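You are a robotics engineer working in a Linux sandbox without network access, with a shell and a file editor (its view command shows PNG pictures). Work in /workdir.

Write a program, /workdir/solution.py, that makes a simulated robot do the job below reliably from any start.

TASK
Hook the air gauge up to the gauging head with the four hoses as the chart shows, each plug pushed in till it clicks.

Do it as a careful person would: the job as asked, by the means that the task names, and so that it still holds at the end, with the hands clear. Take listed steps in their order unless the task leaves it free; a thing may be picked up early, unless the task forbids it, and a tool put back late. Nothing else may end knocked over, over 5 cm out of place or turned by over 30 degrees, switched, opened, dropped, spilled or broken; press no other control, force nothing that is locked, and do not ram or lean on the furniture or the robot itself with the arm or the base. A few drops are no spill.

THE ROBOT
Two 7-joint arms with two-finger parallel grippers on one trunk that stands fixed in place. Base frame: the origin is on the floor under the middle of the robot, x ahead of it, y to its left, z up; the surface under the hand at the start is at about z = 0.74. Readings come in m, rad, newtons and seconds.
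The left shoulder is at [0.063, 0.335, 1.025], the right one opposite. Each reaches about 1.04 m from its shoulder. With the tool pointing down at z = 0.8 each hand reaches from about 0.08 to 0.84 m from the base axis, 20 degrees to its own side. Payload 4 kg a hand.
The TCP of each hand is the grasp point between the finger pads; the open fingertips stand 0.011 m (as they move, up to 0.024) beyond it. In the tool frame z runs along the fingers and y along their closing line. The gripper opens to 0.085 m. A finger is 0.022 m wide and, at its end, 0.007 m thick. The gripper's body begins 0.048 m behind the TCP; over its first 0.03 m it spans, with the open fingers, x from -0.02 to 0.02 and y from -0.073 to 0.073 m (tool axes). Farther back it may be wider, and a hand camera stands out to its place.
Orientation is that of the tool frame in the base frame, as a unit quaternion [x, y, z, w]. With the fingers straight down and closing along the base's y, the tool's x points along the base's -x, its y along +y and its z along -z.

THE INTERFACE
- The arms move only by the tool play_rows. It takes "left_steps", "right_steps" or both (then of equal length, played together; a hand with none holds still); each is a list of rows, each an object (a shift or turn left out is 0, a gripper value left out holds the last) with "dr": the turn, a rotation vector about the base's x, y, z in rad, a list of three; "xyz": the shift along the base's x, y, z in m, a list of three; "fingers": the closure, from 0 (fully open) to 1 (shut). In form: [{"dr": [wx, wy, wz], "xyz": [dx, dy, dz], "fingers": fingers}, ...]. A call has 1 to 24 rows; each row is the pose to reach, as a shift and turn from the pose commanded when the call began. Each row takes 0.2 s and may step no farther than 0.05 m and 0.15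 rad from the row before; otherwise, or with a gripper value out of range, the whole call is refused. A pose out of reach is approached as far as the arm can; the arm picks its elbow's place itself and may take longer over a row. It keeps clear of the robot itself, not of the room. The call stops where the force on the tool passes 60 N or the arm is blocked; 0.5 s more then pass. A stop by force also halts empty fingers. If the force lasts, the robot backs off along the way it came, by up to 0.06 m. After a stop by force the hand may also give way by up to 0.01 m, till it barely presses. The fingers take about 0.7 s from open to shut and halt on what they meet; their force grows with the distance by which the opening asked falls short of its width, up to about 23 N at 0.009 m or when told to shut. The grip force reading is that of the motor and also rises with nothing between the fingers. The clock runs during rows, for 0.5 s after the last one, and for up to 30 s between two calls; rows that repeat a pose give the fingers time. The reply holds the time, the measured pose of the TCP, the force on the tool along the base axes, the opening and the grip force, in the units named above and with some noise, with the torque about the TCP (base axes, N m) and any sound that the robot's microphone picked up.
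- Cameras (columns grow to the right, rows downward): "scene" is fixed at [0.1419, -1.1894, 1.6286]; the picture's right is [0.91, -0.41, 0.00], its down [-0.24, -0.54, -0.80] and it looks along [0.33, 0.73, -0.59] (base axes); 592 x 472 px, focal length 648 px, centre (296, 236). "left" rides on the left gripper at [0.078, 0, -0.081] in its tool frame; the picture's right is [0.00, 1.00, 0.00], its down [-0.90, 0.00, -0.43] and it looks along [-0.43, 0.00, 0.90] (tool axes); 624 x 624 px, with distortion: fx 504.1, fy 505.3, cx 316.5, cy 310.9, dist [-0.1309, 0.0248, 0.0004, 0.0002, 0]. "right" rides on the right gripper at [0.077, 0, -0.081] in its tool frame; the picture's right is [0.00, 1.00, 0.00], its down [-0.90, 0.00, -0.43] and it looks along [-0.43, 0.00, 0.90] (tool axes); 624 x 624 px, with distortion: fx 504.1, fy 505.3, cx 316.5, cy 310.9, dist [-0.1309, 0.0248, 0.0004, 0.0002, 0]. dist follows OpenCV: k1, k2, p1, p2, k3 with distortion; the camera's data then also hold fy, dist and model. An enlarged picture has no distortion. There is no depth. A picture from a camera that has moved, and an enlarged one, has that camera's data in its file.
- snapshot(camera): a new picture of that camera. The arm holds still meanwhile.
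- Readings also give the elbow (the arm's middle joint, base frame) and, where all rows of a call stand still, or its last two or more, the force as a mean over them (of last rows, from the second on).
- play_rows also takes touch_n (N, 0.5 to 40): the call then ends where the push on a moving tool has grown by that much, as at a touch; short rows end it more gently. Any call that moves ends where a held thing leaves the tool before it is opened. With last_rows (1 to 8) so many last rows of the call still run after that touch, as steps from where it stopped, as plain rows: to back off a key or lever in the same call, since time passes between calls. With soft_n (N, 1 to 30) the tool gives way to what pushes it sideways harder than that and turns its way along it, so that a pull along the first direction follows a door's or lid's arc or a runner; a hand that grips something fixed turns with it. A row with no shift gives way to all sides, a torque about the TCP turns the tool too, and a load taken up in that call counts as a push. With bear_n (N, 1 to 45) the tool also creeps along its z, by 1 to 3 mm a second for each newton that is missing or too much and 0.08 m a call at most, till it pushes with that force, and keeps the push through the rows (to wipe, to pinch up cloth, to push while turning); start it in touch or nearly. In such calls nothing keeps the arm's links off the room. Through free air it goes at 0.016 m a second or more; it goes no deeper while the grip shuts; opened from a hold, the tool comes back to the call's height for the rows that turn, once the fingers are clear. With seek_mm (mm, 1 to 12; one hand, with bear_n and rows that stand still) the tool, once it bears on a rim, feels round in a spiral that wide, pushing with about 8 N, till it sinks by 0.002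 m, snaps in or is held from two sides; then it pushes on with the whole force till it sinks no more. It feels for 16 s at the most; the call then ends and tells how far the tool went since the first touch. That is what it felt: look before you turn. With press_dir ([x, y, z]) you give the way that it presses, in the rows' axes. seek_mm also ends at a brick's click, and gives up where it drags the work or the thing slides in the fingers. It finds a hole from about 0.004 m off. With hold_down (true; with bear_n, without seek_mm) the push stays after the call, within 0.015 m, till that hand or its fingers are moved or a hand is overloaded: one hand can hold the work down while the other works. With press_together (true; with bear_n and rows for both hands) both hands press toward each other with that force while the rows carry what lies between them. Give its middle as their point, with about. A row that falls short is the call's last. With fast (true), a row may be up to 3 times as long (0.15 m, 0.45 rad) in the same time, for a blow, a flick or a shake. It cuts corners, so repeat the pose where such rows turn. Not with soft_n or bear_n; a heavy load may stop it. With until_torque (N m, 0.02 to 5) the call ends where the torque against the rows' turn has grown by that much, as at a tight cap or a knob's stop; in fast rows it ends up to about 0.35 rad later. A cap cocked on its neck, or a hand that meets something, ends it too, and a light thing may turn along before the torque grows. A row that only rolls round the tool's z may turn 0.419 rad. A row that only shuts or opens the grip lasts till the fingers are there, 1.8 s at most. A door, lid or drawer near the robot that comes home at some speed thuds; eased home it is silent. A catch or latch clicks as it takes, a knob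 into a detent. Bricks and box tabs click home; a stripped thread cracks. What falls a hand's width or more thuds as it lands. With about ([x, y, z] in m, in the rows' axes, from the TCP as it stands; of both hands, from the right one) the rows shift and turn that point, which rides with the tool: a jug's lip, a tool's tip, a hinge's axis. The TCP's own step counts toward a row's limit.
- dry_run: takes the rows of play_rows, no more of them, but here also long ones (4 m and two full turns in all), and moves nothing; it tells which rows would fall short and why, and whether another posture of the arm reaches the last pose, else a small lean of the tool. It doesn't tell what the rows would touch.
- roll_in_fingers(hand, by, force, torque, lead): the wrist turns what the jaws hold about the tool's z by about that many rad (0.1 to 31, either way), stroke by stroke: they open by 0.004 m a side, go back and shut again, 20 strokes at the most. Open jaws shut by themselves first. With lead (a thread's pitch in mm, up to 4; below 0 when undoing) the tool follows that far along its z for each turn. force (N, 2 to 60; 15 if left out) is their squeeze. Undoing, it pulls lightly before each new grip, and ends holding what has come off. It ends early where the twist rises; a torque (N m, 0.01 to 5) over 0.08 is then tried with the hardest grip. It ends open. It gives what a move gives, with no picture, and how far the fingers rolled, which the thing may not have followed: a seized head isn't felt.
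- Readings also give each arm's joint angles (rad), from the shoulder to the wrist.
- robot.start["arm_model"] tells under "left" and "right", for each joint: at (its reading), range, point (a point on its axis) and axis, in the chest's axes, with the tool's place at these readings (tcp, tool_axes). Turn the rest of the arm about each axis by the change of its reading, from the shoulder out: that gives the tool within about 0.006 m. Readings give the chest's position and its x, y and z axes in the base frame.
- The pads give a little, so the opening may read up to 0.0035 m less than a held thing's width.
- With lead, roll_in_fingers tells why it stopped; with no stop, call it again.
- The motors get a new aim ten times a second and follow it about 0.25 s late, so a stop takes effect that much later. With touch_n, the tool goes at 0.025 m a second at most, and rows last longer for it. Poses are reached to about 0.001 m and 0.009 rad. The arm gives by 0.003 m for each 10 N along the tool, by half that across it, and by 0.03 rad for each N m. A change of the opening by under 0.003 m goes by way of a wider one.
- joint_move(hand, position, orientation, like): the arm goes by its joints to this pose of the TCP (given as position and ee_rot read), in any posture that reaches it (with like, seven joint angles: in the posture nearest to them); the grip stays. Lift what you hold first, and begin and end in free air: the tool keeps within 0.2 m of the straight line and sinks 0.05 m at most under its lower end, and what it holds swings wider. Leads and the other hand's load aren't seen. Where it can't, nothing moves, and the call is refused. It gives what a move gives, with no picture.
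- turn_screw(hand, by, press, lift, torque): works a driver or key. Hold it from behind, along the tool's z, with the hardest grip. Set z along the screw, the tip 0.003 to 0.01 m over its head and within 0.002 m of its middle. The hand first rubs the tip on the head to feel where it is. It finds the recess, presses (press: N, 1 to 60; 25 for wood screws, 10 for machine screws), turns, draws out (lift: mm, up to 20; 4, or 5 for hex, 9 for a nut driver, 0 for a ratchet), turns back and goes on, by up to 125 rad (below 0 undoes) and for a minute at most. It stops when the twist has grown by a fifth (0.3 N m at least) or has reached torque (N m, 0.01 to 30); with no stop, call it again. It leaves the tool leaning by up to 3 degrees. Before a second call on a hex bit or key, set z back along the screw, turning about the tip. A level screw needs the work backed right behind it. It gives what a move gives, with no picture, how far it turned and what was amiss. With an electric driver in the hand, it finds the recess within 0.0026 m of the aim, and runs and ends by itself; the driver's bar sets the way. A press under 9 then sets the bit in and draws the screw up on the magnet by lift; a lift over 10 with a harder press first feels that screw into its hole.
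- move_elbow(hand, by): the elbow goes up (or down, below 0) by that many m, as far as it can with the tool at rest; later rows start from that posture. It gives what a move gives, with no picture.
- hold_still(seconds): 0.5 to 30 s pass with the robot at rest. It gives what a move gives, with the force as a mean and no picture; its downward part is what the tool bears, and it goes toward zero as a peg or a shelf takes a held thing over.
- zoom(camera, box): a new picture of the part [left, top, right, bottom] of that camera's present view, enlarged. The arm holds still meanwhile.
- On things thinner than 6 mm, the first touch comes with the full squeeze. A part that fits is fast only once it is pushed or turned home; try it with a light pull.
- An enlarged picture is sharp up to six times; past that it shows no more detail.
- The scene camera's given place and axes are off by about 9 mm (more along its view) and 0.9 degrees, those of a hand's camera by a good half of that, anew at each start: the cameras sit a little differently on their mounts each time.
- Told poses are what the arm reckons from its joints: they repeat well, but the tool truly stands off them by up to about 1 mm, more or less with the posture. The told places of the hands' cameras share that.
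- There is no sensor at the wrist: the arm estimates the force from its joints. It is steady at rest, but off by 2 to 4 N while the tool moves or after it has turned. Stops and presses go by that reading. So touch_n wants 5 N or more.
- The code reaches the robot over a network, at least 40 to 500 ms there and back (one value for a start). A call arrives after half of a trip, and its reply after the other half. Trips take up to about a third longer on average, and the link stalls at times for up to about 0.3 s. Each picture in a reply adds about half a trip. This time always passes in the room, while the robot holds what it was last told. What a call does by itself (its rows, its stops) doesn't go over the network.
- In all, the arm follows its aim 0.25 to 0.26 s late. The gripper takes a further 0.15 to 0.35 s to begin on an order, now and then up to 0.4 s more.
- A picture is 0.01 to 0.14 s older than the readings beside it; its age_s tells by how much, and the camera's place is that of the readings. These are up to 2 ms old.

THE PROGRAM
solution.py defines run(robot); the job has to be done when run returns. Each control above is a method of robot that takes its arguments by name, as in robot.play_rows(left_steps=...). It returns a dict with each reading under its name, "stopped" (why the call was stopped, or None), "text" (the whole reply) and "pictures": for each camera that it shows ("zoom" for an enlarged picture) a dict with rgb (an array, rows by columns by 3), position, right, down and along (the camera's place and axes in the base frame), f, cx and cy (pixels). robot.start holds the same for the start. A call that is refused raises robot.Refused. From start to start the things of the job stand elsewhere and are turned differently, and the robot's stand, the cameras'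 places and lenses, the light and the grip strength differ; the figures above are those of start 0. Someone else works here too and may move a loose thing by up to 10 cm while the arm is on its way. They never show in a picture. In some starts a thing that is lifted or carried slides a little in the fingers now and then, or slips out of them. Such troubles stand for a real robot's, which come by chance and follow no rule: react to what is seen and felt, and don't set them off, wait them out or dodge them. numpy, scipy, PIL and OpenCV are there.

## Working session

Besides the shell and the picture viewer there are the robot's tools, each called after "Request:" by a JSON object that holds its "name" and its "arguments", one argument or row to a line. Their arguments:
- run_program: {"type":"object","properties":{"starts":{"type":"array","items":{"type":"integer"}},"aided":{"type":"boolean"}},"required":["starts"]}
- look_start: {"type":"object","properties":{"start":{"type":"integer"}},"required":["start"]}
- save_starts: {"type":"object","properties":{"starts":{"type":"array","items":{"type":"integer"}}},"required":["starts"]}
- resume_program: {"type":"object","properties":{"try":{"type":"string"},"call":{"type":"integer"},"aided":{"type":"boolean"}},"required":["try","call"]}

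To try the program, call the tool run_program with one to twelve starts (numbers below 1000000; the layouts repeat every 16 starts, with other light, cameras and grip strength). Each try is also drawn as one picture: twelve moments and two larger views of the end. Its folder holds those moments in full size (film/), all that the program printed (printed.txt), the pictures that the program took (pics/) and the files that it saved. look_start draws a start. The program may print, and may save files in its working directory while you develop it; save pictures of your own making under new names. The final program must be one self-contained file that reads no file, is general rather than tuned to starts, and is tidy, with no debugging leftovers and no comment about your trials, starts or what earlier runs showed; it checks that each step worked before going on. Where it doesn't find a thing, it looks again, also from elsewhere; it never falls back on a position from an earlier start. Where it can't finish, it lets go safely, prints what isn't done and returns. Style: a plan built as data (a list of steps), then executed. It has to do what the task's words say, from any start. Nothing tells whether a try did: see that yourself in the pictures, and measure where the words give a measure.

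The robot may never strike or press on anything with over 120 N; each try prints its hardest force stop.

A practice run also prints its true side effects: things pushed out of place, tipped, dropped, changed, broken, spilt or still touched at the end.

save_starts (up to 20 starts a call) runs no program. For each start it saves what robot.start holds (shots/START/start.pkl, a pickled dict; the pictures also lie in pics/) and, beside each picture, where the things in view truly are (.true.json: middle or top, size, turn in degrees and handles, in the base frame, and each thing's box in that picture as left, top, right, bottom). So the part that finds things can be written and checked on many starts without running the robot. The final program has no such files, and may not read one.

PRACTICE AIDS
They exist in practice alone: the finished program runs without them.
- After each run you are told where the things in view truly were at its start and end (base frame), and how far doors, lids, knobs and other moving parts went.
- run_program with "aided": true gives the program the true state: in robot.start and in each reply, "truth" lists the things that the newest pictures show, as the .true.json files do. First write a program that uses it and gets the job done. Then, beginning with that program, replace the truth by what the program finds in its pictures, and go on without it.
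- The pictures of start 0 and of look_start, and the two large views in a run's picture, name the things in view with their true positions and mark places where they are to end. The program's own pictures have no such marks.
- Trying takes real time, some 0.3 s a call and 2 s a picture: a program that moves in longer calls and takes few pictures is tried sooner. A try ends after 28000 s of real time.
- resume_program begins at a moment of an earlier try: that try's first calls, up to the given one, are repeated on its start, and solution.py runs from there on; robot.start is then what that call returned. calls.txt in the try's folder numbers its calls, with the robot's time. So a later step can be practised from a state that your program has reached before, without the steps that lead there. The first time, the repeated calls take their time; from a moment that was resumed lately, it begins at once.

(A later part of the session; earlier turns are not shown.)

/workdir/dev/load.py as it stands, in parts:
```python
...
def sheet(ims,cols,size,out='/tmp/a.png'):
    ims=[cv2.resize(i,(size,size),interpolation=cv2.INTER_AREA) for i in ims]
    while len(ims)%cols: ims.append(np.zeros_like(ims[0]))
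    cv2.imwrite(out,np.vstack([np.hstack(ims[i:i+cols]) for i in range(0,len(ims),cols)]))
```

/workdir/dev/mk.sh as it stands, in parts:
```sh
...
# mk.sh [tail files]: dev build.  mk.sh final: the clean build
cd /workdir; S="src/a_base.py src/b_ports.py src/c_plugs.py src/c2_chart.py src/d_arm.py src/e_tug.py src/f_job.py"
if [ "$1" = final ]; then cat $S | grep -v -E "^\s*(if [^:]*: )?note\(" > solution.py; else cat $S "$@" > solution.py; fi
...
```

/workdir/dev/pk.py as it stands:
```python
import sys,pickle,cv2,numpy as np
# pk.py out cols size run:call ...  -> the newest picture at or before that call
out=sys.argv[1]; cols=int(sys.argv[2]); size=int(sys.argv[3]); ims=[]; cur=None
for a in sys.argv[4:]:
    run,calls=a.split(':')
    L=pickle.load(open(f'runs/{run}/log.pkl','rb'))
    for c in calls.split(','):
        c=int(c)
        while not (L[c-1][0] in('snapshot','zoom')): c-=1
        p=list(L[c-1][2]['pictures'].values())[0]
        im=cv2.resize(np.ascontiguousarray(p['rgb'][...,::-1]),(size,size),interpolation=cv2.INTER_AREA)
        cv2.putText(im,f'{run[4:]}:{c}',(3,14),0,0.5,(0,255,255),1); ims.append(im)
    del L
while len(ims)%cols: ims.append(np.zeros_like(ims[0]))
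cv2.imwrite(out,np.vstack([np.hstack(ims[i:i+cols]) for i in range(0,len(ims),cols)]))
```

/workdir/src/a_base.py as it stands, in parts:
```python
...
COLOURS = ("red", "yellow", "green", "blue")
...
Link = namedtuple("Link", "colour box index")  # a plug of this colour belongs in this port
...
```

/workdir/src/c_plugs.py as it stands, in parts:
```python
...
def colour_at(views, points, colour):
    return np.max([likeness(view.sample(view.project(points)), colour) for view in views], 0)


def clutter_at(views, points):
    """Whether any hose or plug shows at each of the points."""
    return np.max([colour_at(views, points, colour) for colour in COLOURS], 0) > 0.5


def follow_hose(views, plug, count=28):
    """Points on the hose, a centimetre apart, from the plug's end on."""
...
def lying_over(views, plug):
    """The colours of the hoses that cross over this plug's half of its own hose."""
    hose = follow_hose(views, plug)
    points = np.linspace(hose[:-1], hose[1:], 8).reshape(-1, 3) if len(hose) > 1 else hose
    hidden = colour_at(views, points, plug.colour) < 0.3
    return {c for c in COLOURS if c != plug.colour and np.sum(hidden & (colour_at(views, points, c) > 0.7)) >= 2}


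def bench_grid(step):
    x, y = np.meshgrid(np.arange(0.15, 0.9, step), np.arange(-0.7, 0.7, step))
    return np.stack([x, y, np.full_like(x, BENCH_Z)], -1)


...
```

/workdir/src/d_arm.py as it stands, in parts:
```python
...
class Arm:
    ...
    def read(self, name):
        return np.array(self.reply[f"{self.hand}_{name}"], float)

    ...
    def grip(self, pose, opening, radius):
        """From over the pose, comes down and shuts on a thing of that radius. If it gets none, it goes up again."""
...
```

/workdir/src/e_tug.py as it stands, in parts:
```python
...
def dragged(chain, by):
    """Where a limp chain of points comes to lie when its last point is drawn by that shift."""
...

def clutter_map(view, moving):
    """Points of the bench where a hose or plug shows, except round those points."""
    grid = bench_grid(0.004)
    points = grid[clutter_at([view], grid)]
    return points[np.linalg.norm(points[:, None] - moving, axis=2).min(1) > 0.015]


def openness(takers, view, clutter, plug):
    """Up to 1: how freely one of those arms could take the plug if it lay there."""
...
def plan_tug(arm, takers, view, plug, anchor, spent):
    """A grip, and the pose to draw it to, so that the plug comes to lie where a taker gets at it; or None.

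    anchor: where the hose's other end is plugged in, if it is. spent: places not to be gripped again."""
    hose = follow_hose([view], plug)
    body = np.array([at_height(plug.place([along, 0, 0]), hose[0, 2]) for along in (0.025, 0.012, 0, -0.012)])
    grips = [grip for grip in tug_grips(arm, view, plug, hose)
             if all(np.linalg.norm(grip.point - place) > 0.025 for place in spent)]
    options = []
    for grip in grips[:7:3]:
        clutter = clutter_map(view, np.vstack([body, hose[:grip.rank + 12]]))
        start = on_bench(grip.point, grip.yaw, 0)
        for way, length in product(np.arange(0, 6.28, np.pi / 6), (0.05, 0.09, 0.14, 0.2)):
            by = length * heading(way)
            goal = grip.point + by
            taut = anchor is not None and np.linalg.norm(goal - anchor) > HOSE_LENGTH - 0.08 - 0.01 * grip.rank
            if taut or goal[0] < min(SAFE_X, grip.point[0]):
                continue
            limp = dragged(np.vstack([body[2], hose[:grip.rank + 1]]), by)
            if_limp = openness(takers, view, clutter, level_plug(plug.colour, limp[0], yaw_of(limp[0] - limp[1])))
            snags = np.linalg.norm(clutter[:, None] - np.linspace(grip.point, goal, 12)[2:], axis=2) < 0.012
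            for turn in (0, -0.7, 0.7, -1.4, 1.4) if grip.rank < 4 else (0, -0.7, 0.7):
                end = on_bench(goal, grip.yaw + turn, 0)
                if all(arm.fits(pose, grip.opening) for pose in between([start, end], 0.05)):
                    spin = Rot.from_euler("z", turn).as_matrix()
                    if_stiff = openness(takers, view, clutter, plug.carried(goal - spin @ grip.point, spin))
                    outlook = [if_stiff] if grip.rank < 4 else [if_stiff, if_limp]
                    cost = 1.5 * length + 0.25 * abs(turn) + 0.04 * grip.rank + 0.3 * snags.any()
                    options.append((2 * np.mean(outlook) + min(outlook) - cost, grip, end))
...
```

```bash
cd /workdir; cat > dev/dig.py <<'E'
import sys,re,glob,numpy as np
# digest of notes: only the unusual
for d in sys.argv[1:]:
    L=open(d+'/notes.txt').read().split('\n')
    grips=[float(l.split()[-1]) for l in L if re.match(r'\[\d+ \d+\] grip [-\d]',l)]
    ev=[]; agree=[]; outs=[]; forces=[]; last=None; helds=[]
    for l in L:
        m=re.match(r'\[(\d+) (\d+)\] (.*)',l)
        if not m: continue
        n,b=m.group(1),m.group(3); T=m.group(2)
        if b.startswith('press'): last=int(b.split()[1])
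        if b.startswith('push snap'): forces.append(last); last=None
        if b.startswith('push') and 'snap' not in b: ev.append(n+':nosnap')
        elif b.startswith('!'): ev.append(n+':'+b[:70])
        elif b.startswith('tug'): ev.append(n+':tug'+('(none)' if b.endswith('None') else ''))
        elif b.startswith('grip failed'): ev.append(n+':gripfail')
        elif b.startswith('take') and 'held' not in b: ev.append(n+':'+b[5:])
        elif b.startswith('chart None'): ev.append(n+':chart?')
        elif b.startswith('port'): w=b.split(); agree.append(float(w[-1])); outs.append(float(w[4]))
        elif b.startswith('enter') and b.endswith('True'): ev.append(n+':enterstop')
        elif b.startswith('EV'): ev.append(n+':'+b[3:])
    print(d[5:], 'T',T,'grip %.0f'%np.median(grips) if grips else '', 'F',max([f or 0 for f in forces],default=0),'port n%d ag>=%.2f out %.1f..%.1f'%(len(agree),min(agree),min(outs)*1e3,max(outs)*1e3) if agree else '','|', '; '.join(ev))
E
```

```text
(no output)
```

Request:
{"name": "run_program", "arguments": {
  "starts": [24,27,30,31],
  "aided": true
}}

```text
start 24: the program ran to its end; ended at 967 s after 536 calls; force stops 0; side effects: none; picture: runs/013_start24/film.png
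truly, at the start (base frame, m): red hose middle [0.359, -0.271, 0.743]; red plug middle [0.496, -0.212, 0.747], turned -77.0 degrees; red plug middle [0.509, -0.276, 0.747], turned -81.0 degrees; blue hose middle [0.326, 0.517, 0.743]; blue plug middle [0.475, 0.502, 0.747], turned -108.0 degrees; blue plug middle [0.455, 0.441, 0.747], turned -108.0 degrees; yellow hose middle [0.324, 0.293, 0.743]; yellow plug middle [0.467, 0.336, 0.747], turned -86.0 degrees; yellow plug middle [0.472, 0.272, 0.747], turned -86.0 degrees; green hose middle [0.506, -0.335, 0.744]; green plug middle [0.649, -0.373, 0.747], turned -114.0 degrees; green plug middle [0.631, -0.413, 0.747], turned -114.0 degrees; air gauge middle [0.606, 0.17, 0.9], turned -84.0 degrees; gauging head middle [0.596, -0.072, 0.816], turned -85.0 degrees
truly, at the end (base frame, m): red hose middle [0.402, 0.063, 0.769]; red plug middle [0.516, 0.236, 0.78], turned -84.0 degrees; blue hose middle [0.391, 0.092, 0.76]; blue plug middle [0.507, -0.004, 0.78], turned -86.0 degrees; blue plug middle [0.52, 0.186, 0.78], turned -84.0 degrees; yellow hose middle [0.426, -0.011, 0.76]; yellow plug middle [0.526, 0.136, 0.78], turned -83.0 degrees; green hose middle [0.395, 0.015, 0.767]; green plug middle [0.53, 0.086, 0.78], turned -84.0 degrees
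Could not plug the red hose into port 1 of the gauge: the plug could not be taken.
All eight plugs are home.

start 27: the program ran to its end; ended at 606 s after 352 calls; force stops 0; side effects: none; picture: runs/013_start27/film.png
truly, at the start (base frame, m): red hose middle [0.377, -0.18, 0.743]; red plug middle [0.526, -0.197, 0.747], turned -109.0 degrees; red plug middle [0.505, -0.258, 0.747], turned -109.0 degrees; blue hose middle [0.598, 0.428, 0.743]; blue plug middle [0.745, 0.402, 0.747], turned -112.0 degrees; blue plug middle [0.721, 0.342, 0.747], turned -112.0 degrees; yellow hose middle [0.502, 0.178, 0.743]; yellow plug middle [0.613, 0.279, 0.747], turned -60.0 degrees; yellow plug middle [0.645, 0.224, 0.747], turned -60.0 degrees; green hose middle [0.568, -0.407, 0.743]; green plug middle [0.718, -0.408, 0.747], turned -103.0 degrees; green plug middle [0.704, -0.471, 0.747], turned -103.0 degrees; gauging head middle [0.671, -0.167, 0.816], turned -89.0 degrees; air gauge middle [0.651, 0.062, 0.9], turned -92.0 degrees
truly, at the end (base frame, m): red hose middle [0.484, -0.03, 0.77]; red plug middle [0.589, -0.193, 0.78], turned -91.0 degrees; red plug middle [0.571, 0.14, 0.78], turned -91.0 degrees; blue hose middle [0.452, -0.014, 0.767]; blue plug middle [0.587, -0.093, 0.78], turned -90.0 degrees; blue plug middle [0.569, 0.09, 0.78], turned -92.0 degrees; yellow hose middle [0.488, -0.106, 0.767]; yellow plug middle [0.568, 0.04, 0.78], turned -91.0 degrees; yellow plug middle [0.59, -0.243, 0.78], turned -90.0 degrees; green hose middle [0.445, -0.09, 0.763]; green plug middle [0.588, -0.143, 0.78], turned -89.0 degrees; green plug middle [0.564, -0.01, 0.78], turned -92.0 degrees
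All eight plugs are home.

start 30: the program ran to its end; ended at 575 s after 315 calls; force stops 0; side effects: none; picture: runs/013_start30/film.png
truly, at the start (base frame, m): red hose middle [0.445, -0.175, 0.743]; red plug middle [0.591, -0.21, 0.747], turned -116.0 degrees; red plug middle [0.563, -0.268, 0.747], turned -116.0 degrees; blue hose middle [0.656, 0.495, 0.743]; blue plug middle [0.803, 0.465, 0.747], turned -114.0 degrees; blue plug middle [0.777, 0.406, 0.747], turned -114.0 degrees; yellow hose middle [0.437, 0.381, 0.743]; yellow plug middle [0.586, 0.397, 0.747], turned -96.0 degrees; yellow plug middle [0.579, 0.333, 0.747], turned -96.0 degrees; green hose middle [0.587, -0.353, 0.743]; green plug middle [0.707, -0.263, 0.747], turned -66.0 degrees; green plug middle [0.733, -0.322, 0.747], turned -66.0 degrees; air gauge middle [0.681, 0.166, 0.9], turned -92.0 degrees; gauging head middle [0.742, -0.065, 0.816], turned -91.0 degrees
truly, at the end (base frame, m): red hose middle [0.543, 0.068, 0.768]; red plug middle [0.601, 0.244, 0.78], turned -92.0 degrees; blue hose middle [0.508, 0.08, 0.774]; blue plug middle [0.661, 0.011, 0.78], turned -91.0 degrees; blue plug middle [0.599, 0.195, 0.78], turned -92.0 degrees; yellow hose middle [0.521, 0.001, 0.769]; yellow plug middle [0.596, 0.144, 0.78], turned -92.0 degrees; green hose middle [0.498, -0.002, 0.782]; green plug middle [0.659, -0.039, 0.78], turned -91.0 degrees; green plug middle [0.594, 0.094, 0.78], turned -92.0 degrees
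All eight plugs are home.

start 31: the program ran to its end; ended at 604 s after 346 calls; force stops 0; side effects: none; picture: runs/013_start31/film.png
truly, at the start (base frame, m): red hose middle [0.434, -0.308, 0.744]; red plug middle [0.584, -0.296, 0.747], turned -98.0 degrees; red plug middle [0.574, -0.359, 0.747], turned -96.0 degrees; blue hose middle [0.459, 0.405, 0.743]; blue plug middle [0.606, 0.431, 0.747], turned -92.0 degrees; blue plug middle [0.604, 0.367, 0.747], turned -92.0 degrees; yellow hose middle [0.586, 0.353, 0.744]; yellow plug middle [0.734, 0.328, 0.747], turned -112.0 degrees; yellow plug middle [0.71, 0.269, 0.747], turned -112.0 degrees; green hose middle [0.605, -0.361, 0.743]; green plug middle [0.752, -0.389, 0.747], turned -113.0 degrees; green plug middle [0.727, -0.448, 0.747], turned -113.0 degrees; air gauge middle [0.69, 0.059, 0.9], turned -89.0 degrees; gauging head middle [0.724, -0.17, 0.816], turned -89.0 degrees
truly, at the end (base frame, m): red hose middle [0.547, -0.035, 0.761]; red plug middle [0.605, 0.132, 0.78], turned -88.0 degrees; red plug middle [0.642, -0.196, 0.78], turned -90.0 degrees; blue hose middle [0.5, -0.02, 0.763]; blue plug middle [0.64, -0.096, 0.78], turned -90.0 degrees; blue plug middle [0.606, 0.083, 0.78], turned -89.0 degrees; yellow hose middle [0.524, -0.115, 0.76]; yellow plug middle [0.642, -0.246, 0.78], turned -91.0 degrees; yellow plug middle [0.607, 0.032, 0.78], turned -88.0 degrees; green hose middle [0.494, -0.103, 0.761]; green plug middle [0.64, -0.146, 0.78], turned -89.0 degrees; green plug middle [0.607, -0.017, 0.78], turned -89.0 degrees
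All eight plugs are home.
```

```bash
cd /workdir; python dev/dig.py runs/013_*; grep -n "" runs/013_start24/notes.txt | grep -E "STEP|tug|find|take|hover|EV|grip" | cut -c1-230 | sed -n 1,80p
```

```text
013_start24 T 956 grip 24 F 19 port n24 ag>=0.02 out -0.6..7.6 | 217:right failed; 223:tug; 241:right failed; 246:tug; 262:right failed; 266:tug; 272:gripfail; 280:right failed; 284:tug; 302:right failed; 365:port red gauge empty; 427:right failed; 476:tug
013_start27 T 601 grip 42 F 19 port n16 ag>=0.65 out -1.2..1.3 | 54:chart?; 183:left failed; 188:tug
013_start30 T 567 grip 22 F 19 port n16 ag>=0.81 out -0.4..1.4 | 
013_start31 T 599 grip 43 F 19 port n16 ag>=0.70 out -0.2..1.7 | 86:right failed; 119:right failed; 124:tug
1:[0 0] STEP get the left arm ready
2:[2 14] STEP get the right arm ready
3:[4 31] STEP survey the instruments with the left camera
5:[25 63] STEP survey the instruments with the right camera
7:[49 103] STEP read the chart
9:[52 109] STEP choose the order
11:[73 148] STEP plug the yellow hose into port 3 of the gauge
12:[78 159] find left (0.38, 0.4, 0, 0.1) [(([0.471, 0.272, 0.747]), (0.07), (0.96)), (([0.466, 0.336, 0.747]), (0.08), (0.94))]
13:[82 166] hover (([0.4713, 0.2717, 0.7476]), (0.08), (0.97))
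14:[87 178] grip 0.0011619494430252786 0.0139 23.5
23:[100 197] STEP plug the yellow hose into port D of the head
24:[103 202] find left (0.38, 0.4, 0, 0.1) [(([0.468, 0.34 , 0.747]), (0.62), (0.98))]
25:[108 209] hover (([0.4684, 0.3398, 0.7475]), (0.62), (0.96))
26:[113 220] grip 0.0011619494430252786 0.0139 23.6
36:[128 244] STEP plug the blue hose into port 2 of the gauge
37:[132 250] find left (0.38, 0.4, 0, 0.1) [(([0.455, 0.441, 0.747]), (-0.31), (0.93)), (([0.474, 0.502, 0.747]), (-0.31), (0.92))]
38:[136 256] hover (([0.4537, 0.4417, 0.7481]), (-0.31), (0.97))
39:[141 267] grip 0.0009619494430251896 0.0139 22.9
48:[154 286] STEP plug the blue hose into port A of the head
49:[157 291] find left (0.38, 0.4, 0, 0.1) [(([0.469, 0.484, 0.747]), (0.91), (0.94))]
50:[161 297] hover (([0.469 , 0.4836, 0.7485]), (0.91), (0.99))
51:[166 308] grip 0.0011619494430252786 0.0139 24.4
60:[180 330] STEP plug the red hose into port C of the head
61:[188 346] find right (0.38, 0.12, 0, 0.1) [(([ 0.508, -0.277,  0.747]), (0.14), (0.97)), (([ 0.494, -0.212,  0.747]), (0.22), (0.97))]
62:[193 354] hover (([ 0.4935, -0.2124,  0.7479]), (0.23), (0.96))
63:[198 365] grip 0.0013619494430252566 0.0139 24.2
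72:[211 384] STEP plug the red hose into port 1 of the gauge
73:[213 388] find right (0.38, 0.12, 0, 0.1) [(([ 0.509, -0.284,  0.747]), (-0.02), (0.94))]
74:[217 393] hover (([ 0.5086, -0.2837,  0.7477]), (-0.01), (0.97))
75:[217 393] take right failed
76:[221 399] find right (0.38, 0.4, 0, 0.1) [(([ 0.509, -0.284,  0.747]), (-0.01), (0.94))]
77:[223 402] tug 18 [0, 0, 9, 10, 11, 12, 13, 14, 15] [ 0.509 -0.284  0.747] -0.02 ((2.92), 0, ([ 0.518, -0.284,  0.747]), ([-0.025,  0.043]), (0.0))
78:[230 420] grip 0.0018000000000000238 0.0139 24.0
79:[236 429] find right (0.38, 0.12, 0, 0.1) [(([ 0.484, -0.244,  0.747]), (-0.09), (0.91))]
80:[241 436] hover (([ 0.4835, -0.2439,  0.7477]), (-0.08), (0.97))
81:[241 436] take right failed
82:[244 440] find right (0.38, 0.12, 0, 0.1) [(([ 0.484, -0.244,  0.747]), (-0.09), (0.91))]
83:[246 443] tug 18 [0, 8, 9, 10, 11, 12, 13, 14, 15] [ 0.484 -0.244  0.747] -0.08 ((2.92), 0, ([ 0.502, -0.245,  0.746]), ([-0.025,  0.043]), (-0.0))
84:[253 460] grip 0.0016000000000000458 0.0139 23.5
85:[259 469] find right (0.38, 0.12, 0, 0.1) [(([ 0.46 , -0.2  ,  0.747]), (-0.08), (0.94))]
86:[262 474] hover (([ 0.4595, -0.1991,  0.748 ]), (-0.08), (0.96))
87:[262 474] take right failed
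88:[264 477] find right (0.38, 0.12, 0, 0.1) [(([ 0.46 , -0.199,  0.747]), (-0.09), (0.96))]
89:[266 480] tug 18 [0, 8, 9, 10, 11, 12, 13, 14, 15] [ 0.46  -0.2    0.747] -0.08 ((2.92), 0, ([ 0.478, -0.201,  0.746]), ([-0.043,  0.025]), (-0.0))
90:[272 496] grip failed 0.0035000000000000586
91:[277 502] find right (0.38, 0.12, 0, 0.1) [(([ 0.46 , -0.2  ,  0.747]), (-0.09), (0.96))]
92:[280 507] hover (([ 0.4598, -0.1995,  0.748 ]), (-0.08), (0.97))
93:[280 507] take right failed
94:[282 510] find right (0.38, 0.12, 0, 0.1) [(([ 0.46 , -0.2  ,  0.747]), (-0.09), (0.94))]
95:[284 513] tug 18 [8, 9, 10, 11, 12, 13, 14, 15] [ 0.46  -0.2    0.747] -0.08 ((2.17), 11, ([ 0.328, -0.174,  0.743]), ([ 0.  , -0.09]), (-0.7))
96:[291 530] grip 0.0012000000000000899 0.0043 23.3
97:[297 541] find right (0.38, 0.4, 0, 0.1) [(([ 0.458, -0.292,  0.747]), (-0.06), (0.94))]
98:[302 549] hover (([ 0.4575, -0.2917,  0.7479]), (-0.07), (0.97))
99:[302 549] take right failed
100:[302 549] STEP clear the hands
101:[304 554] STEP plug the green hose into port B of the head
102:[307 558] find right (0.6, 0.44, 0, 0.1) [(([ 0.6  , -0.327,  0.747]), (-0.09), (0.96)), (([ 0.575, -0.372,  0.746]), (-0.14), (0.94))]
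103:[310 562] hover (([ 0.5997, -0.3271,  0.7477]), (-0.1), (0.98))
104:[315 574] grip 0.0013619494430252566 0.0139 23.7
113:[330 596] STEP plug the green hose into port 4 of the gauge
114:[333 602] find right (0.6, 0.44, 0, 0.1) [(([ 0.514, -0.353,  0.747]), (-0.62), (0.83))]
115:[338 610] hover (([ 0.514 , -0.3533,  0.7474]), (-0.62), (0.98))
116:[343 621] grip 0.0013619494430252566 0.0136 24.1
125:[357 643] STEP check all ports
130:[365 659] EV port red gauge empty
135:[373 675] STEP plug the red hose into port 1 of the gauge
136:[376 681] find right (0.38, 0.4, 0, 0.1) []
137:[379 686] find right (0.38, 0.12, 0, 0.1) [(([ 0.383, -0.086,  0.747]), (0.21), (0.56))]
138:[383 694] find right (0.6, 0.44, 0, 0.1) []
139:[388 702] find right (0.38, -0.14, 0, 0.1) []
140:[391 707] find right (0.36, 0.24, -0.6, 0.1) [(([ 0.382, -0.082,  0.747]), (0.35), (0.5))]
141:[393 711] find right (0.34, 0.42, 0, -0.25) []
142:[396 716] find right (0.34, 0.12, 0, -0.25) [(([ 0.384, -0.087,  0.747]), (0.15), (0.6))]
143:[399 722] find right (0.42, 0.56, 0.3, 0.1) []
144:[403 728] find right (0.5, 0.54, -0.6, 0.1) []
145:[405 731] find right (0.7, 0.46, -0.3, 0.1) []
146:[414 748] find left (0.38, -0.14, 0, 0.1) [(([ 0.385, -0.086,  0.746]), (0.17), (0.52))]
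147:[417 753] find left (0.38, 0.12, 0, 0.1) [(([ 0.385, -0.087,  0.746]), (0.11), (0.73))]
148:[427 771] hover (([ 0.3836, -0.0868,  0.7466]), (0.11), (0.72))
149:[427 771] take right failed
```

View /workdir/runs/013_start24/film.png

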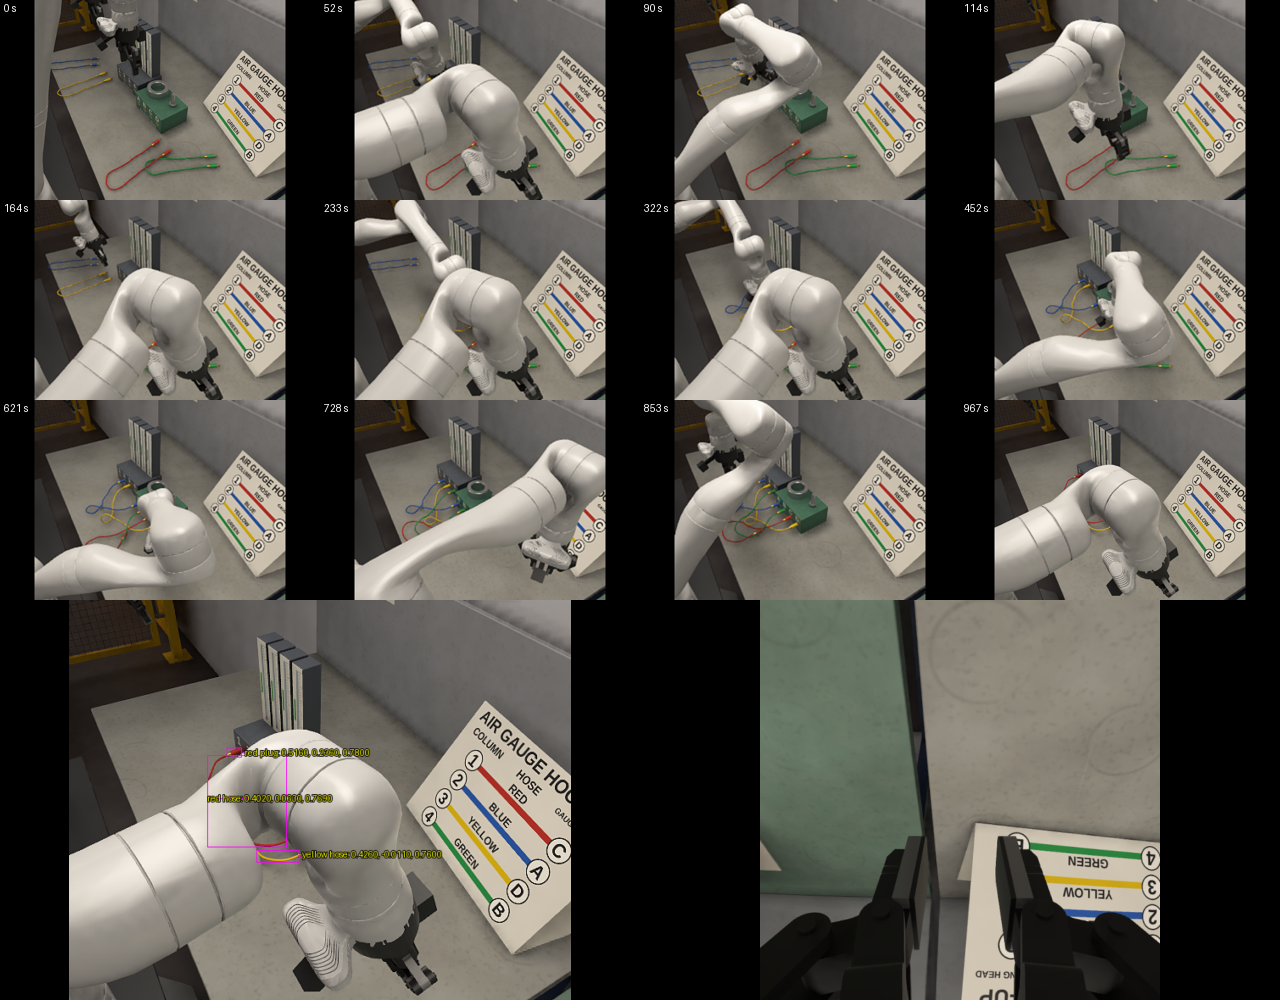

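```bash
cd /workdir; python dev/pk.py /tmp/a.png 4 400 013_start24:213,217,223,236,241,246,262,284,297,302,417,427
```

```text
(no output)
```

View /tmp/a.png

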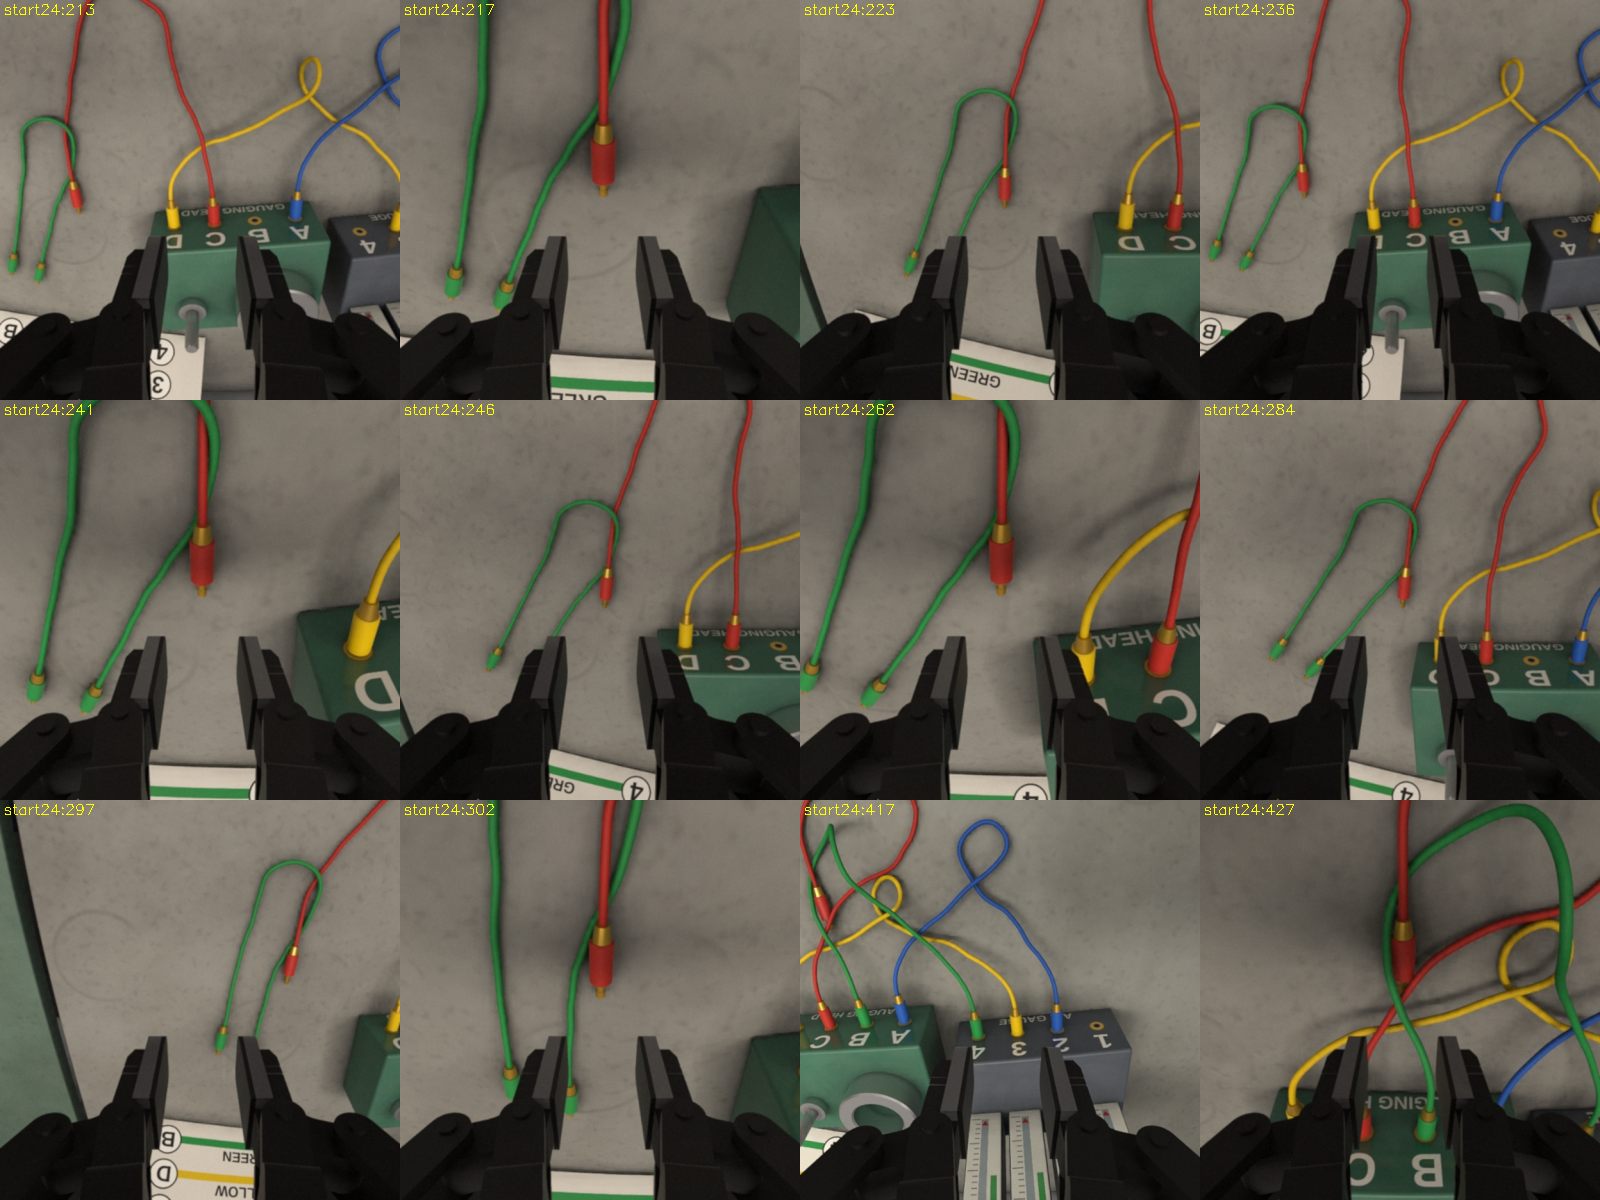

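```bash
cd /workdir; grep -E "STEP|tug|take|hover|EV|grip|held" runs/013_start24/notes.txt | cut -c1-230 | tail -n 12; grep -E "find|tug|take|hover|EV|grip" runs/013_start31/notes.txt | cut -c1-230 | sed -n 1,18p; grep -E "press|enter" runs/013_start30/notes.txt | head -12; python dev/pk.py /tmp/a.png 4 400 013_start24:476,489,494 013_start31:86,119,124 013_start27:183,188
```

```text
[357 643] STEP check all ports
[365 659] EV port red gauge empty
[373 675] STEP plug the red hose into port 1 of the gauge
[427 771] hover (([ 0.3836, -0.0868,  0.7466]), (0.11), (0.72))
[427 771] take right failed
[476 853] tug 28 [5, 6, 7, 8, 9, 10, 11, 12, 13, 14, 15, 16, 17, 18, 19, 20, 21, 22, 23, 24, 25, 26] [ 0.383 -0.087  0.747] 0.12 ((1.37), 5, ([ 0.308, -0.095,  0.743]), ([ 0.078, -0.045]), (-0.7))
[483 870] grip 0.0018000000000000238 0.004 24.1
[494 888] hover (([ 0.4301, -0.1598,  0.7477]), (0.89), (0.99))
[499 900] grip 0.0014619494430252455 0.0139 24.0
[503 905] held [-2.7804  0.1109 21.1893] 0.2 0.82 [-0.0103  0.1024  0.263 ] 0.0
[514 922] STEP check all ports
[532 956] STEP clear the hands
[81 158] find right (0.38, 0.4, 0, 0.1) [(([ 0.575, -0.36 ,  0.747]), (-0.11), (0.87)), (([ 0.584, -0.296,  0.747]), (-0.14), (0.87))]
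[86 167] hover (([ 0.5835, -0.2949,  0.7486]), (-0.14), (0.99))
[86 167] take right failed
[89 171] find right (0.38, 0.4, 0, 0.1) [(([ 0.584, -0.296,  0.748]), (-0.13), (0.87)), (([ 0.575, -0.36 ,  0.747]), (-0.11), (0.86))]
[93 177] hover (([ 0.5738, -0.3589,  0.7484]), (-0.11), (0.99))
[98 188] grip 0.0017619494430252125 0.0139 42.9
[114 211] find right (0.38, 0.4, 0, 0.1) [(([ 0.594, -0.294,  0.747]), (-0.8), (0.85))]
[119 218] hover (([ 0.5938, -0.2924,  0.7487]), (-0.81), (1.0))
[119 218] take right failed
[122 223] find right (0.6, 0.44, 0, 0.1) [(([ 0.594, -0.294,  0.747]), (-0.81), (0.98))]
[124 225] tug 23 [0, 0, 2, 3, 4, 5, 6, 7, 13, 14, 15, 16, 17, 18, 19, 20] [ 0.594 -0.294  0.747] -0.8 ((2.92), 0, ([ 0.588, -0.287,  0.747]), ([-0.025,  0.043]), (-0.0))
[132 246] grip 0.0017000000000000348 0.0139 42.5
[138 256] find right (0.38, 0.12, 0, 0.1) [(([ 0.587, -0.258,  0.747]), (-0.97), (0.89))]
[142 262] hover (([ 0.587 , -0.257 ,  0.7484]), (-0.98), (0.99))
[147 273] grip 0.0013619494430252566 0.0139 43.2
[169 308] find left (0.6, 0.44, 0, 0.1) [(([0.708, 0.269, 0.747]), (-0.39), (0.95)), (([0.732, 0.328, 0.747]), (-0.38), (0.95))]
[173 316] hover (([0.7076, 0.2692, 0.7487]), (-0.38), (0.96))
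[178 326] grip 0.0016619494430252235 0.0139 42.4
[94 192] enter 0.0059 [-4.9 -2.   0.9] False
[95 194] press 8 0.0055 [-7.2 -2.9  0.7] None
[96 195] press 12 0.0047 [-9.  -1.1  1.6] None
[97 196] press 15 0.0038 [-10.1   0.5   1.5] None
[98 198] press 17 0.0013 [-10.4   0.   -0.4] None
[99 199] press 19 -0.0008 [-14.5  -0.1  -1.3] snap
[121 239] enter 0.007 [-3.  -1.6  3. ] False
[122 240] press 8 0.0064 [-4.4 -1.7  2.3] None
[123 242] press 12 0.0055 [-7.8 -2.2  2.5] None
[124 243] press 15 0.0048 [-9.2 -2.8  0.1] None
[125 244] press 17 0.0018 [-9.4  0.3 -0.4] None
[126 246] press 19 0.0 [-11.7  -0.1   0.9] snap
```

View /tmp/a.png

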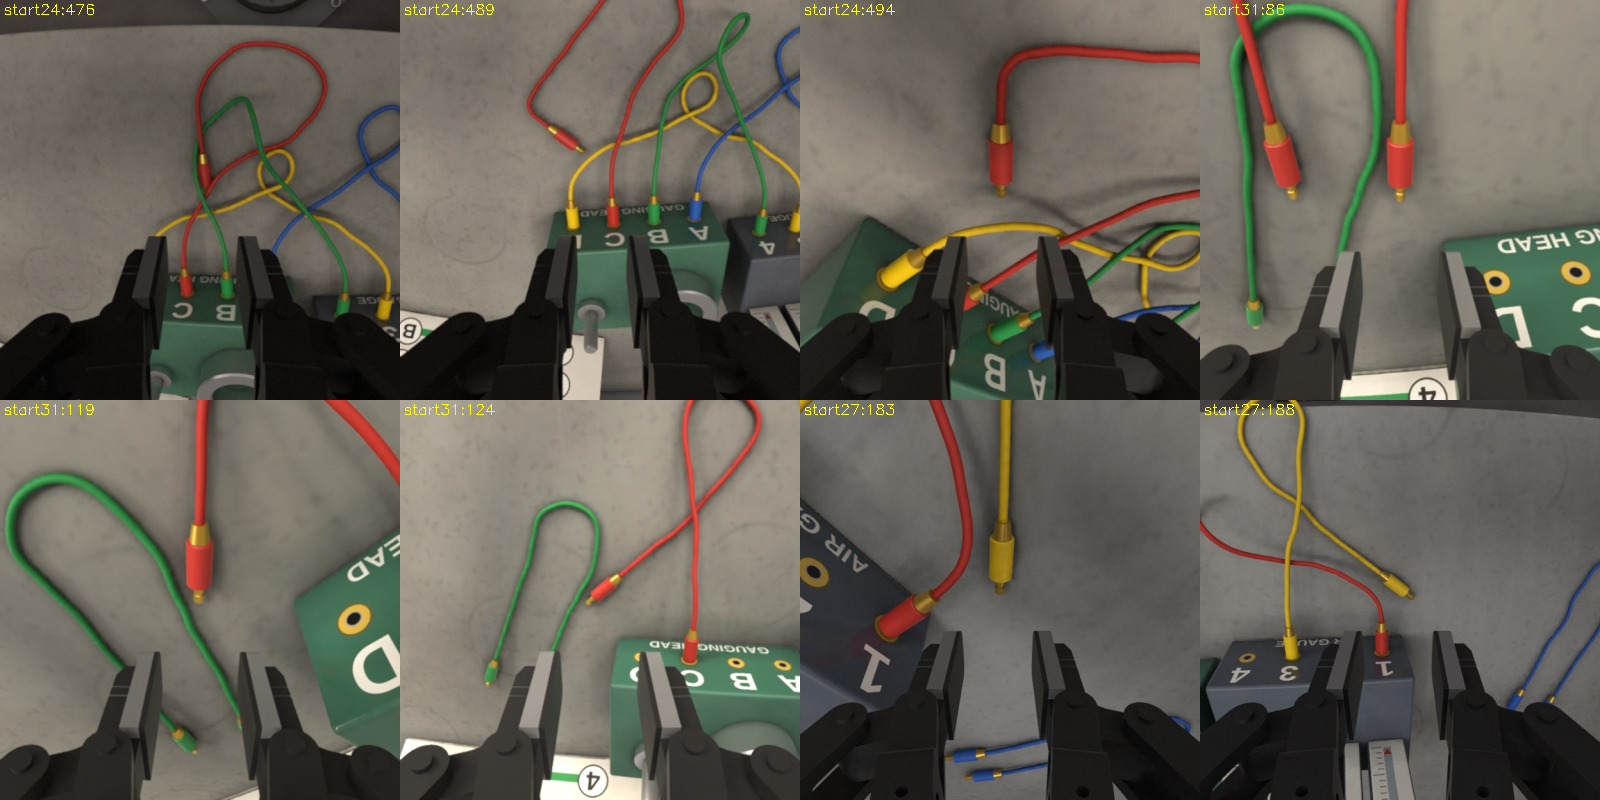

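```bash
cd /workdir; cat dev/load.py; cat dev/t_tug.py | head -60
```

```text
import pickle,re,glob,time,types
exec(''.join(open('src/'+f).read() for f in 'a_base.py b_ports.py c_plugs.py c2_chart.py d_arm.py e_tug.py f_job.py'.split()))
np.set_printoptions(suppress=True,linewidth=220,precision=3)
def note(*a):
    if LOUD: print(*a)
LOUD=True
nums=lambda s:[float(x) for x in re.findall(r'-?\d+\.?\d*(?:e-?\d+)?',s)]
class Run:
    def __init__(s,name):
        s.name=name; s.L=pickle.load(open(f'runs/{name}/log.pkl','rb')); N=open(f'runs/{name}/notes.txt').read().split('\n')
        s.job=Job(types.SimpleNamespace(start=s.L[0][2])); sv=[l for l in N if re.match(r'\[\d+ \d+\] survey',l)]
        ch=next(l for l in N if '] chart (' in l); cm=nums(ch[ch.rindex('(['):])
        for arm,l in zip(s.job.arms,sv):
            l=l[l.index('survey'):]; arm.mount=np.array(nums(l[l.index('['):l.index(']')]))
            for n in PORT_NAMES:
                v=nums(l[l.index(f"'{n}'"):])[:4]; arm.boxes[n]=Box(n,v[:3],v[3])
            arm.boxes['chart']=Box('chart',cm,-0.5)
            arm.gain=grey_gain(next(e[2]['pictures'][arm.hand]['rgb'] for e in s.L if e[0]=='snapshot' and e[1]['camera']==arm.hand))
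    def view(s,c):
        while s.L[c-1][0] not in('snapshot','zoom'): c-=1
        arm=next(a for a in s.job.arms if a.hand==s.L[c-1][1]['camera'])
        return arm,View(list(s.L[c-1][2]['pictures'].values())[0],arm.mount,arm.gain)
def img(v): return np.ascontiguousarray(np.clip(v.rgb,0,255).astype(np.uint8)[...,::-1])
def line(im,v,P,col,w=1): cv2.polylines(im,[np.int32(v.project(np.array(P)))],False,col,w,cv2.LINE_AA)
def sheet(ims,cols,size,out='/tmp/a.png'):
    ims=[cv2.resize(i,(size,size),interpolation=cv2.INTER_AREA) for i in ims]
    while len(ims)%cols: ims.append(np.zeros_like(ims[0]))
    cv2.imwrite(out,np.vstack([np.hstack(ims[i:i+cols]) for i in range(0,len(ims),cols)]))
exec(open('dev/load.py').read())
cases=[('009_start7',108,'red',Link('red','head',2),Link('red','gauge',0)),('009_start0',132,'yellow',Link('yellow','gauge',2),Link('yellow','head',3)),
('010_start17',163,'yellow',Link('yellow','gauge',2),Link('yellow','head',3)),('010_start18',219,'blue',Link('blue','gauge',1),Link('blue','head',0)),('010_start18',235,'blue',Link('blue','gauge',1),Link('blue','head',0)),
('010_start21',155,'green',Link('green','head',1),Link('green','gauge',3)),('010_start21',273,'yellow',Link('yellow','gauge',2),Link('yellow','head',3)),
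('010_start24',209,'red',Link('red','head',2),Link('red','gauge',0)),('010_start24',244,'red',Link('red','head',2),Link('red','gauge',0)),('010_start24',339,'red',Link('red','head',2),Link('red','gauge',0)),
('010_start27',159,'yellow',None,Link('yellow','gauge',2)),('010_start27',142,'yellow',None,Link('yellow','gauge',2))]
ims=[];R=None
for name,c,col,done,link in cases:
    if R is None or R.name!=name: R=Run(name)
    job=R.job; job.home={done} if done else set(); arm,v=R.view(c); t0=time.time()
    plugs=job.free_plugs(v,col,0.45); print(name,c,[(p.centre,round(p.yaw,2),round(p.agreement,2)) for p in plugs], round(time.time()-t0,1))
    im=img(v)
    e=hose_end([v],col,arm.boxes.values(),job.anchor(col) if done else np.array([0.5,0.3,0.74]))
    if e: line(im,v,[e.place([-0.02,0,0]),e.place([0.02,0,0])],(255,0,255),2)
    if plugs:
        t0=time.time(); plan=plan_tug(arm,job.takers(link),v,plugs[0],job.anchor(col),[]); print('   t',round(time.time()-t0,1))
        if plan:
            g,end=plan; goal=at_height(end[0],g.point[2]); line(im,v,[g.point,goal],(255,255,255),2)
            spin=Rot.from_euler('z',tool_yaw(end[1])-g.yaw).as_matrix(); q=plugs[0].carried(goal-spin@g.point,spin)
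            line(im,v,[q.place([-0.02,0,0]),q.place([0.027,0,0])],(255,255,0),6)
    ims.append(im)
sheet(ims,4,470)
```

```bash
cd /workdir; python - <<'E'
def sub(p,old,new):
    s=open(p).read(); assert old in s,(p,old); open(p,'w').write(s.replace(old,new))
sub('src/c_plugs.py','''def clutter_at(views, points):
    """Whether any hose or plug shows at each of the points."""
    return np.max([colour_at(views, points, colour) for colour in COLOURS], 0) > 0.5
''','''def clutter_at(views, points, colours=COLOURS):
    """Whether a hose or plug of those colours shows at each of the points."""
    return sum((colour_at(views, points, colour) > 0.5 for colour in colours), np.zeros(points.shape[:-1], bool))
''')
sub('src/e_tug.py','''def clutter_map(view, moving):
    """Points of the bench where a hose or plug shows, except round those points."""
    grid = bench_grid(0.004)
    points = grid[clutter_at([view], grid)]
    return points[np.linalg.norm(points[:, None] - moving, axis=2).min(1) > 0.015]


''','')
sub('src/e_tug.py','''    hose = follow_hose([view], plug)
    body =''','''    hose, grid = follow_hose([view], plug), bench_grid(0.004)
    hoses = grid[clutter_at([view], grid)]
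    riders = grid[clutter_at([view], grid, lying_over([view], plug))]  # they come along, unless it is drawn lengthwise
    body =''')
sub('src/e_tug.py','''        clutter = clutter_map(view, np.vstack([body, hose[:grip.rank + 12]]))
''','''        moving = np.vstack([body, hose[:grip.rank + 12]])
        staying = hoses[np.linalg.norm(hoses[:, None] - moving, axis=2).min(1) > 0.015]
''')
sub('src/e_tug.py','''            limp = dragged(''','''            clutter = np.vstack([staying, riders + by - plug.axis * (by @ plug.axis)])
            limp = dragged(''')
sub('src/e_tug.py','''snags = np.linalg.norm(clutter[:, None]''','''snags = np.linalg.norm(staying[:, None]''')
s=open('dev/t_tug.py').read()
a=s.index('cases=['); b=s.index('ims=[]')
s=s[:a]+"""RC,R1=Link('red','head',2),Link('red','gauge',0)
cases=[('013_start24',c,'red',RC,R1) for c in (223,246,284,476)]+[('013_start31',124,'red',RC,R1),('013_start27',188,'yellow',Link('yellow','gauge',2),Link('yellow','head',3)),
('010_start18',219,'blue',Link('blue','gauge',1),Link('blue','head',0)),('010_start18',235,'blue',Link('blue','gauge',1),Link('blue','head',0))]
"""+s[b:].replace('sheet(ims,4,470)','sheet(ims,4,400)')
open('dev/t_tug2.py','w').write(s)
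E
python dev/t_tug2.py | cut -c1-200
```

```text
013_start24 223 [(array([ 0.509, -0.284,  0.747]), np.float64(-0.01), np.float64(0.97))] 0.6
tug 18 [0, 0, 9, 10, 11, 12, 13, 14, 15] [ 0.509 -0.284  0.747] -0.01 (np.float64(2.81), 0, array([ 0.518, -0.284,  0.747]), array([0.05, 0.  ]), np.float64(0.0))
   t 3.5
013_start24 246 [(array([ 0.484, -0.244,  0.747]), np.float64(-0.08), np.float64(0.95))] 0.4
tug 18 [0, 8, 9, 10, 11, 12, 13, 14, 15] [ 0.484 -0.244  0.747] -0.08 (np.float64(1.8), 0, array([ 0.502, -0.245,  0.746]), array([ 0.173, -0.1  ]), np.float64(-0.0))
   t 3.1
013_start24 284 [(array([ 0.46 , -0.2  ,  0.747]), np.float64(-0.09), np.float64(0.96))] 0.4
tug 18 [0, 8, 9, 10, 11, 12, 13, 14, 15] [ 0.46  -0.2    0.747] -0.09 (np.float64(1.18), 0, array([ 0.478, -0.201,  0.746]), array([-0.05,  0.  ]), np.float64(1.4))
   t 2.9
013_start24 476 [(array([ 0.383, -0.087,  0.747]), np.float64(0.12), np.float64(0.63))] 0.4
tug 28 [5, 6, 7, 8, 9, 10, 11, 12, 13, 14, 15, 16, 17, 18, 19, 20, 21, 22, 23, 24, 25, 26] [ 0.383 -0.087  0.747] 0.12 (np.float64(1.37), 5, array([ 0.308, -0.095,  0.743]), array([ 0.078, -0.045]), n
   t 1.9
013_start31 124 [(array([ 0.594, -0.294,  0.747]), np.float64(-0.8), np.float64(0.98))] 0.3
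tug 23 [0, 0, 2, 3, 4, 5, 6, 7, 13, 14, 15, 16, 17, 18, 19, 20] [ 0.594 -0.294  0.747] -0.8 (np.float64(2.92), 0, array([ 0.588, -0.287,  0.747]), array([-0.025,  0.043]), np.float64(0.0))
   t 4.4
013_start27 188 [(array([0.517, 0.162, 0.747]), np.float64(0.84), np.float64(0.96))] 0.5
tug 24 [0, 0, 2, 3, 4, 5, 6, 7, 8, 14, 15, 16, 17, 18, 19, 20, 21] [0.517 0.162 0.747] 0.84 (np.float64(2.92), 0, array([0.511, 0.155, 0.747]), array([-0.025,  0.043]), np.float64(0.0))
   t 4.0
010_start18 219 [(array([0.52 , 0.471, 0.747]), np.float64(1.12), np.float64(0.88))] 0.3
tug 28 [6, 7, 8, 9, 10, 11, 12, 13, 14, 15, 16, 17, 18, 19, 20, 21, 22, 23, 24, 25, 26] [0.52  0.471 0.747] 1.12 (np.float64(2.55), 6, array([0.485, 0.393, 0.743]), array([ 0.  , -0.14]), np.float64(0
   t 2.2
010_start18 235 [(array([0.352, 0.452, 0.747]), np.float64(1.92), np.float64(0.9))] 0.4
tug 28 [0, 0, 0, 0, 0, 2, 3, 4, 5, 6, 7, 8, 9, 10, 11, 12, 13, 14, 15, 16, 17, 18, 19, 20, 21, 22, 23, 24, 25] [0.352 0.452 0.747] 1.92 (np.float64(2.57), 3, array([0.371, 0.399, 0.743]), array([ 0.04
   t 3.6
```

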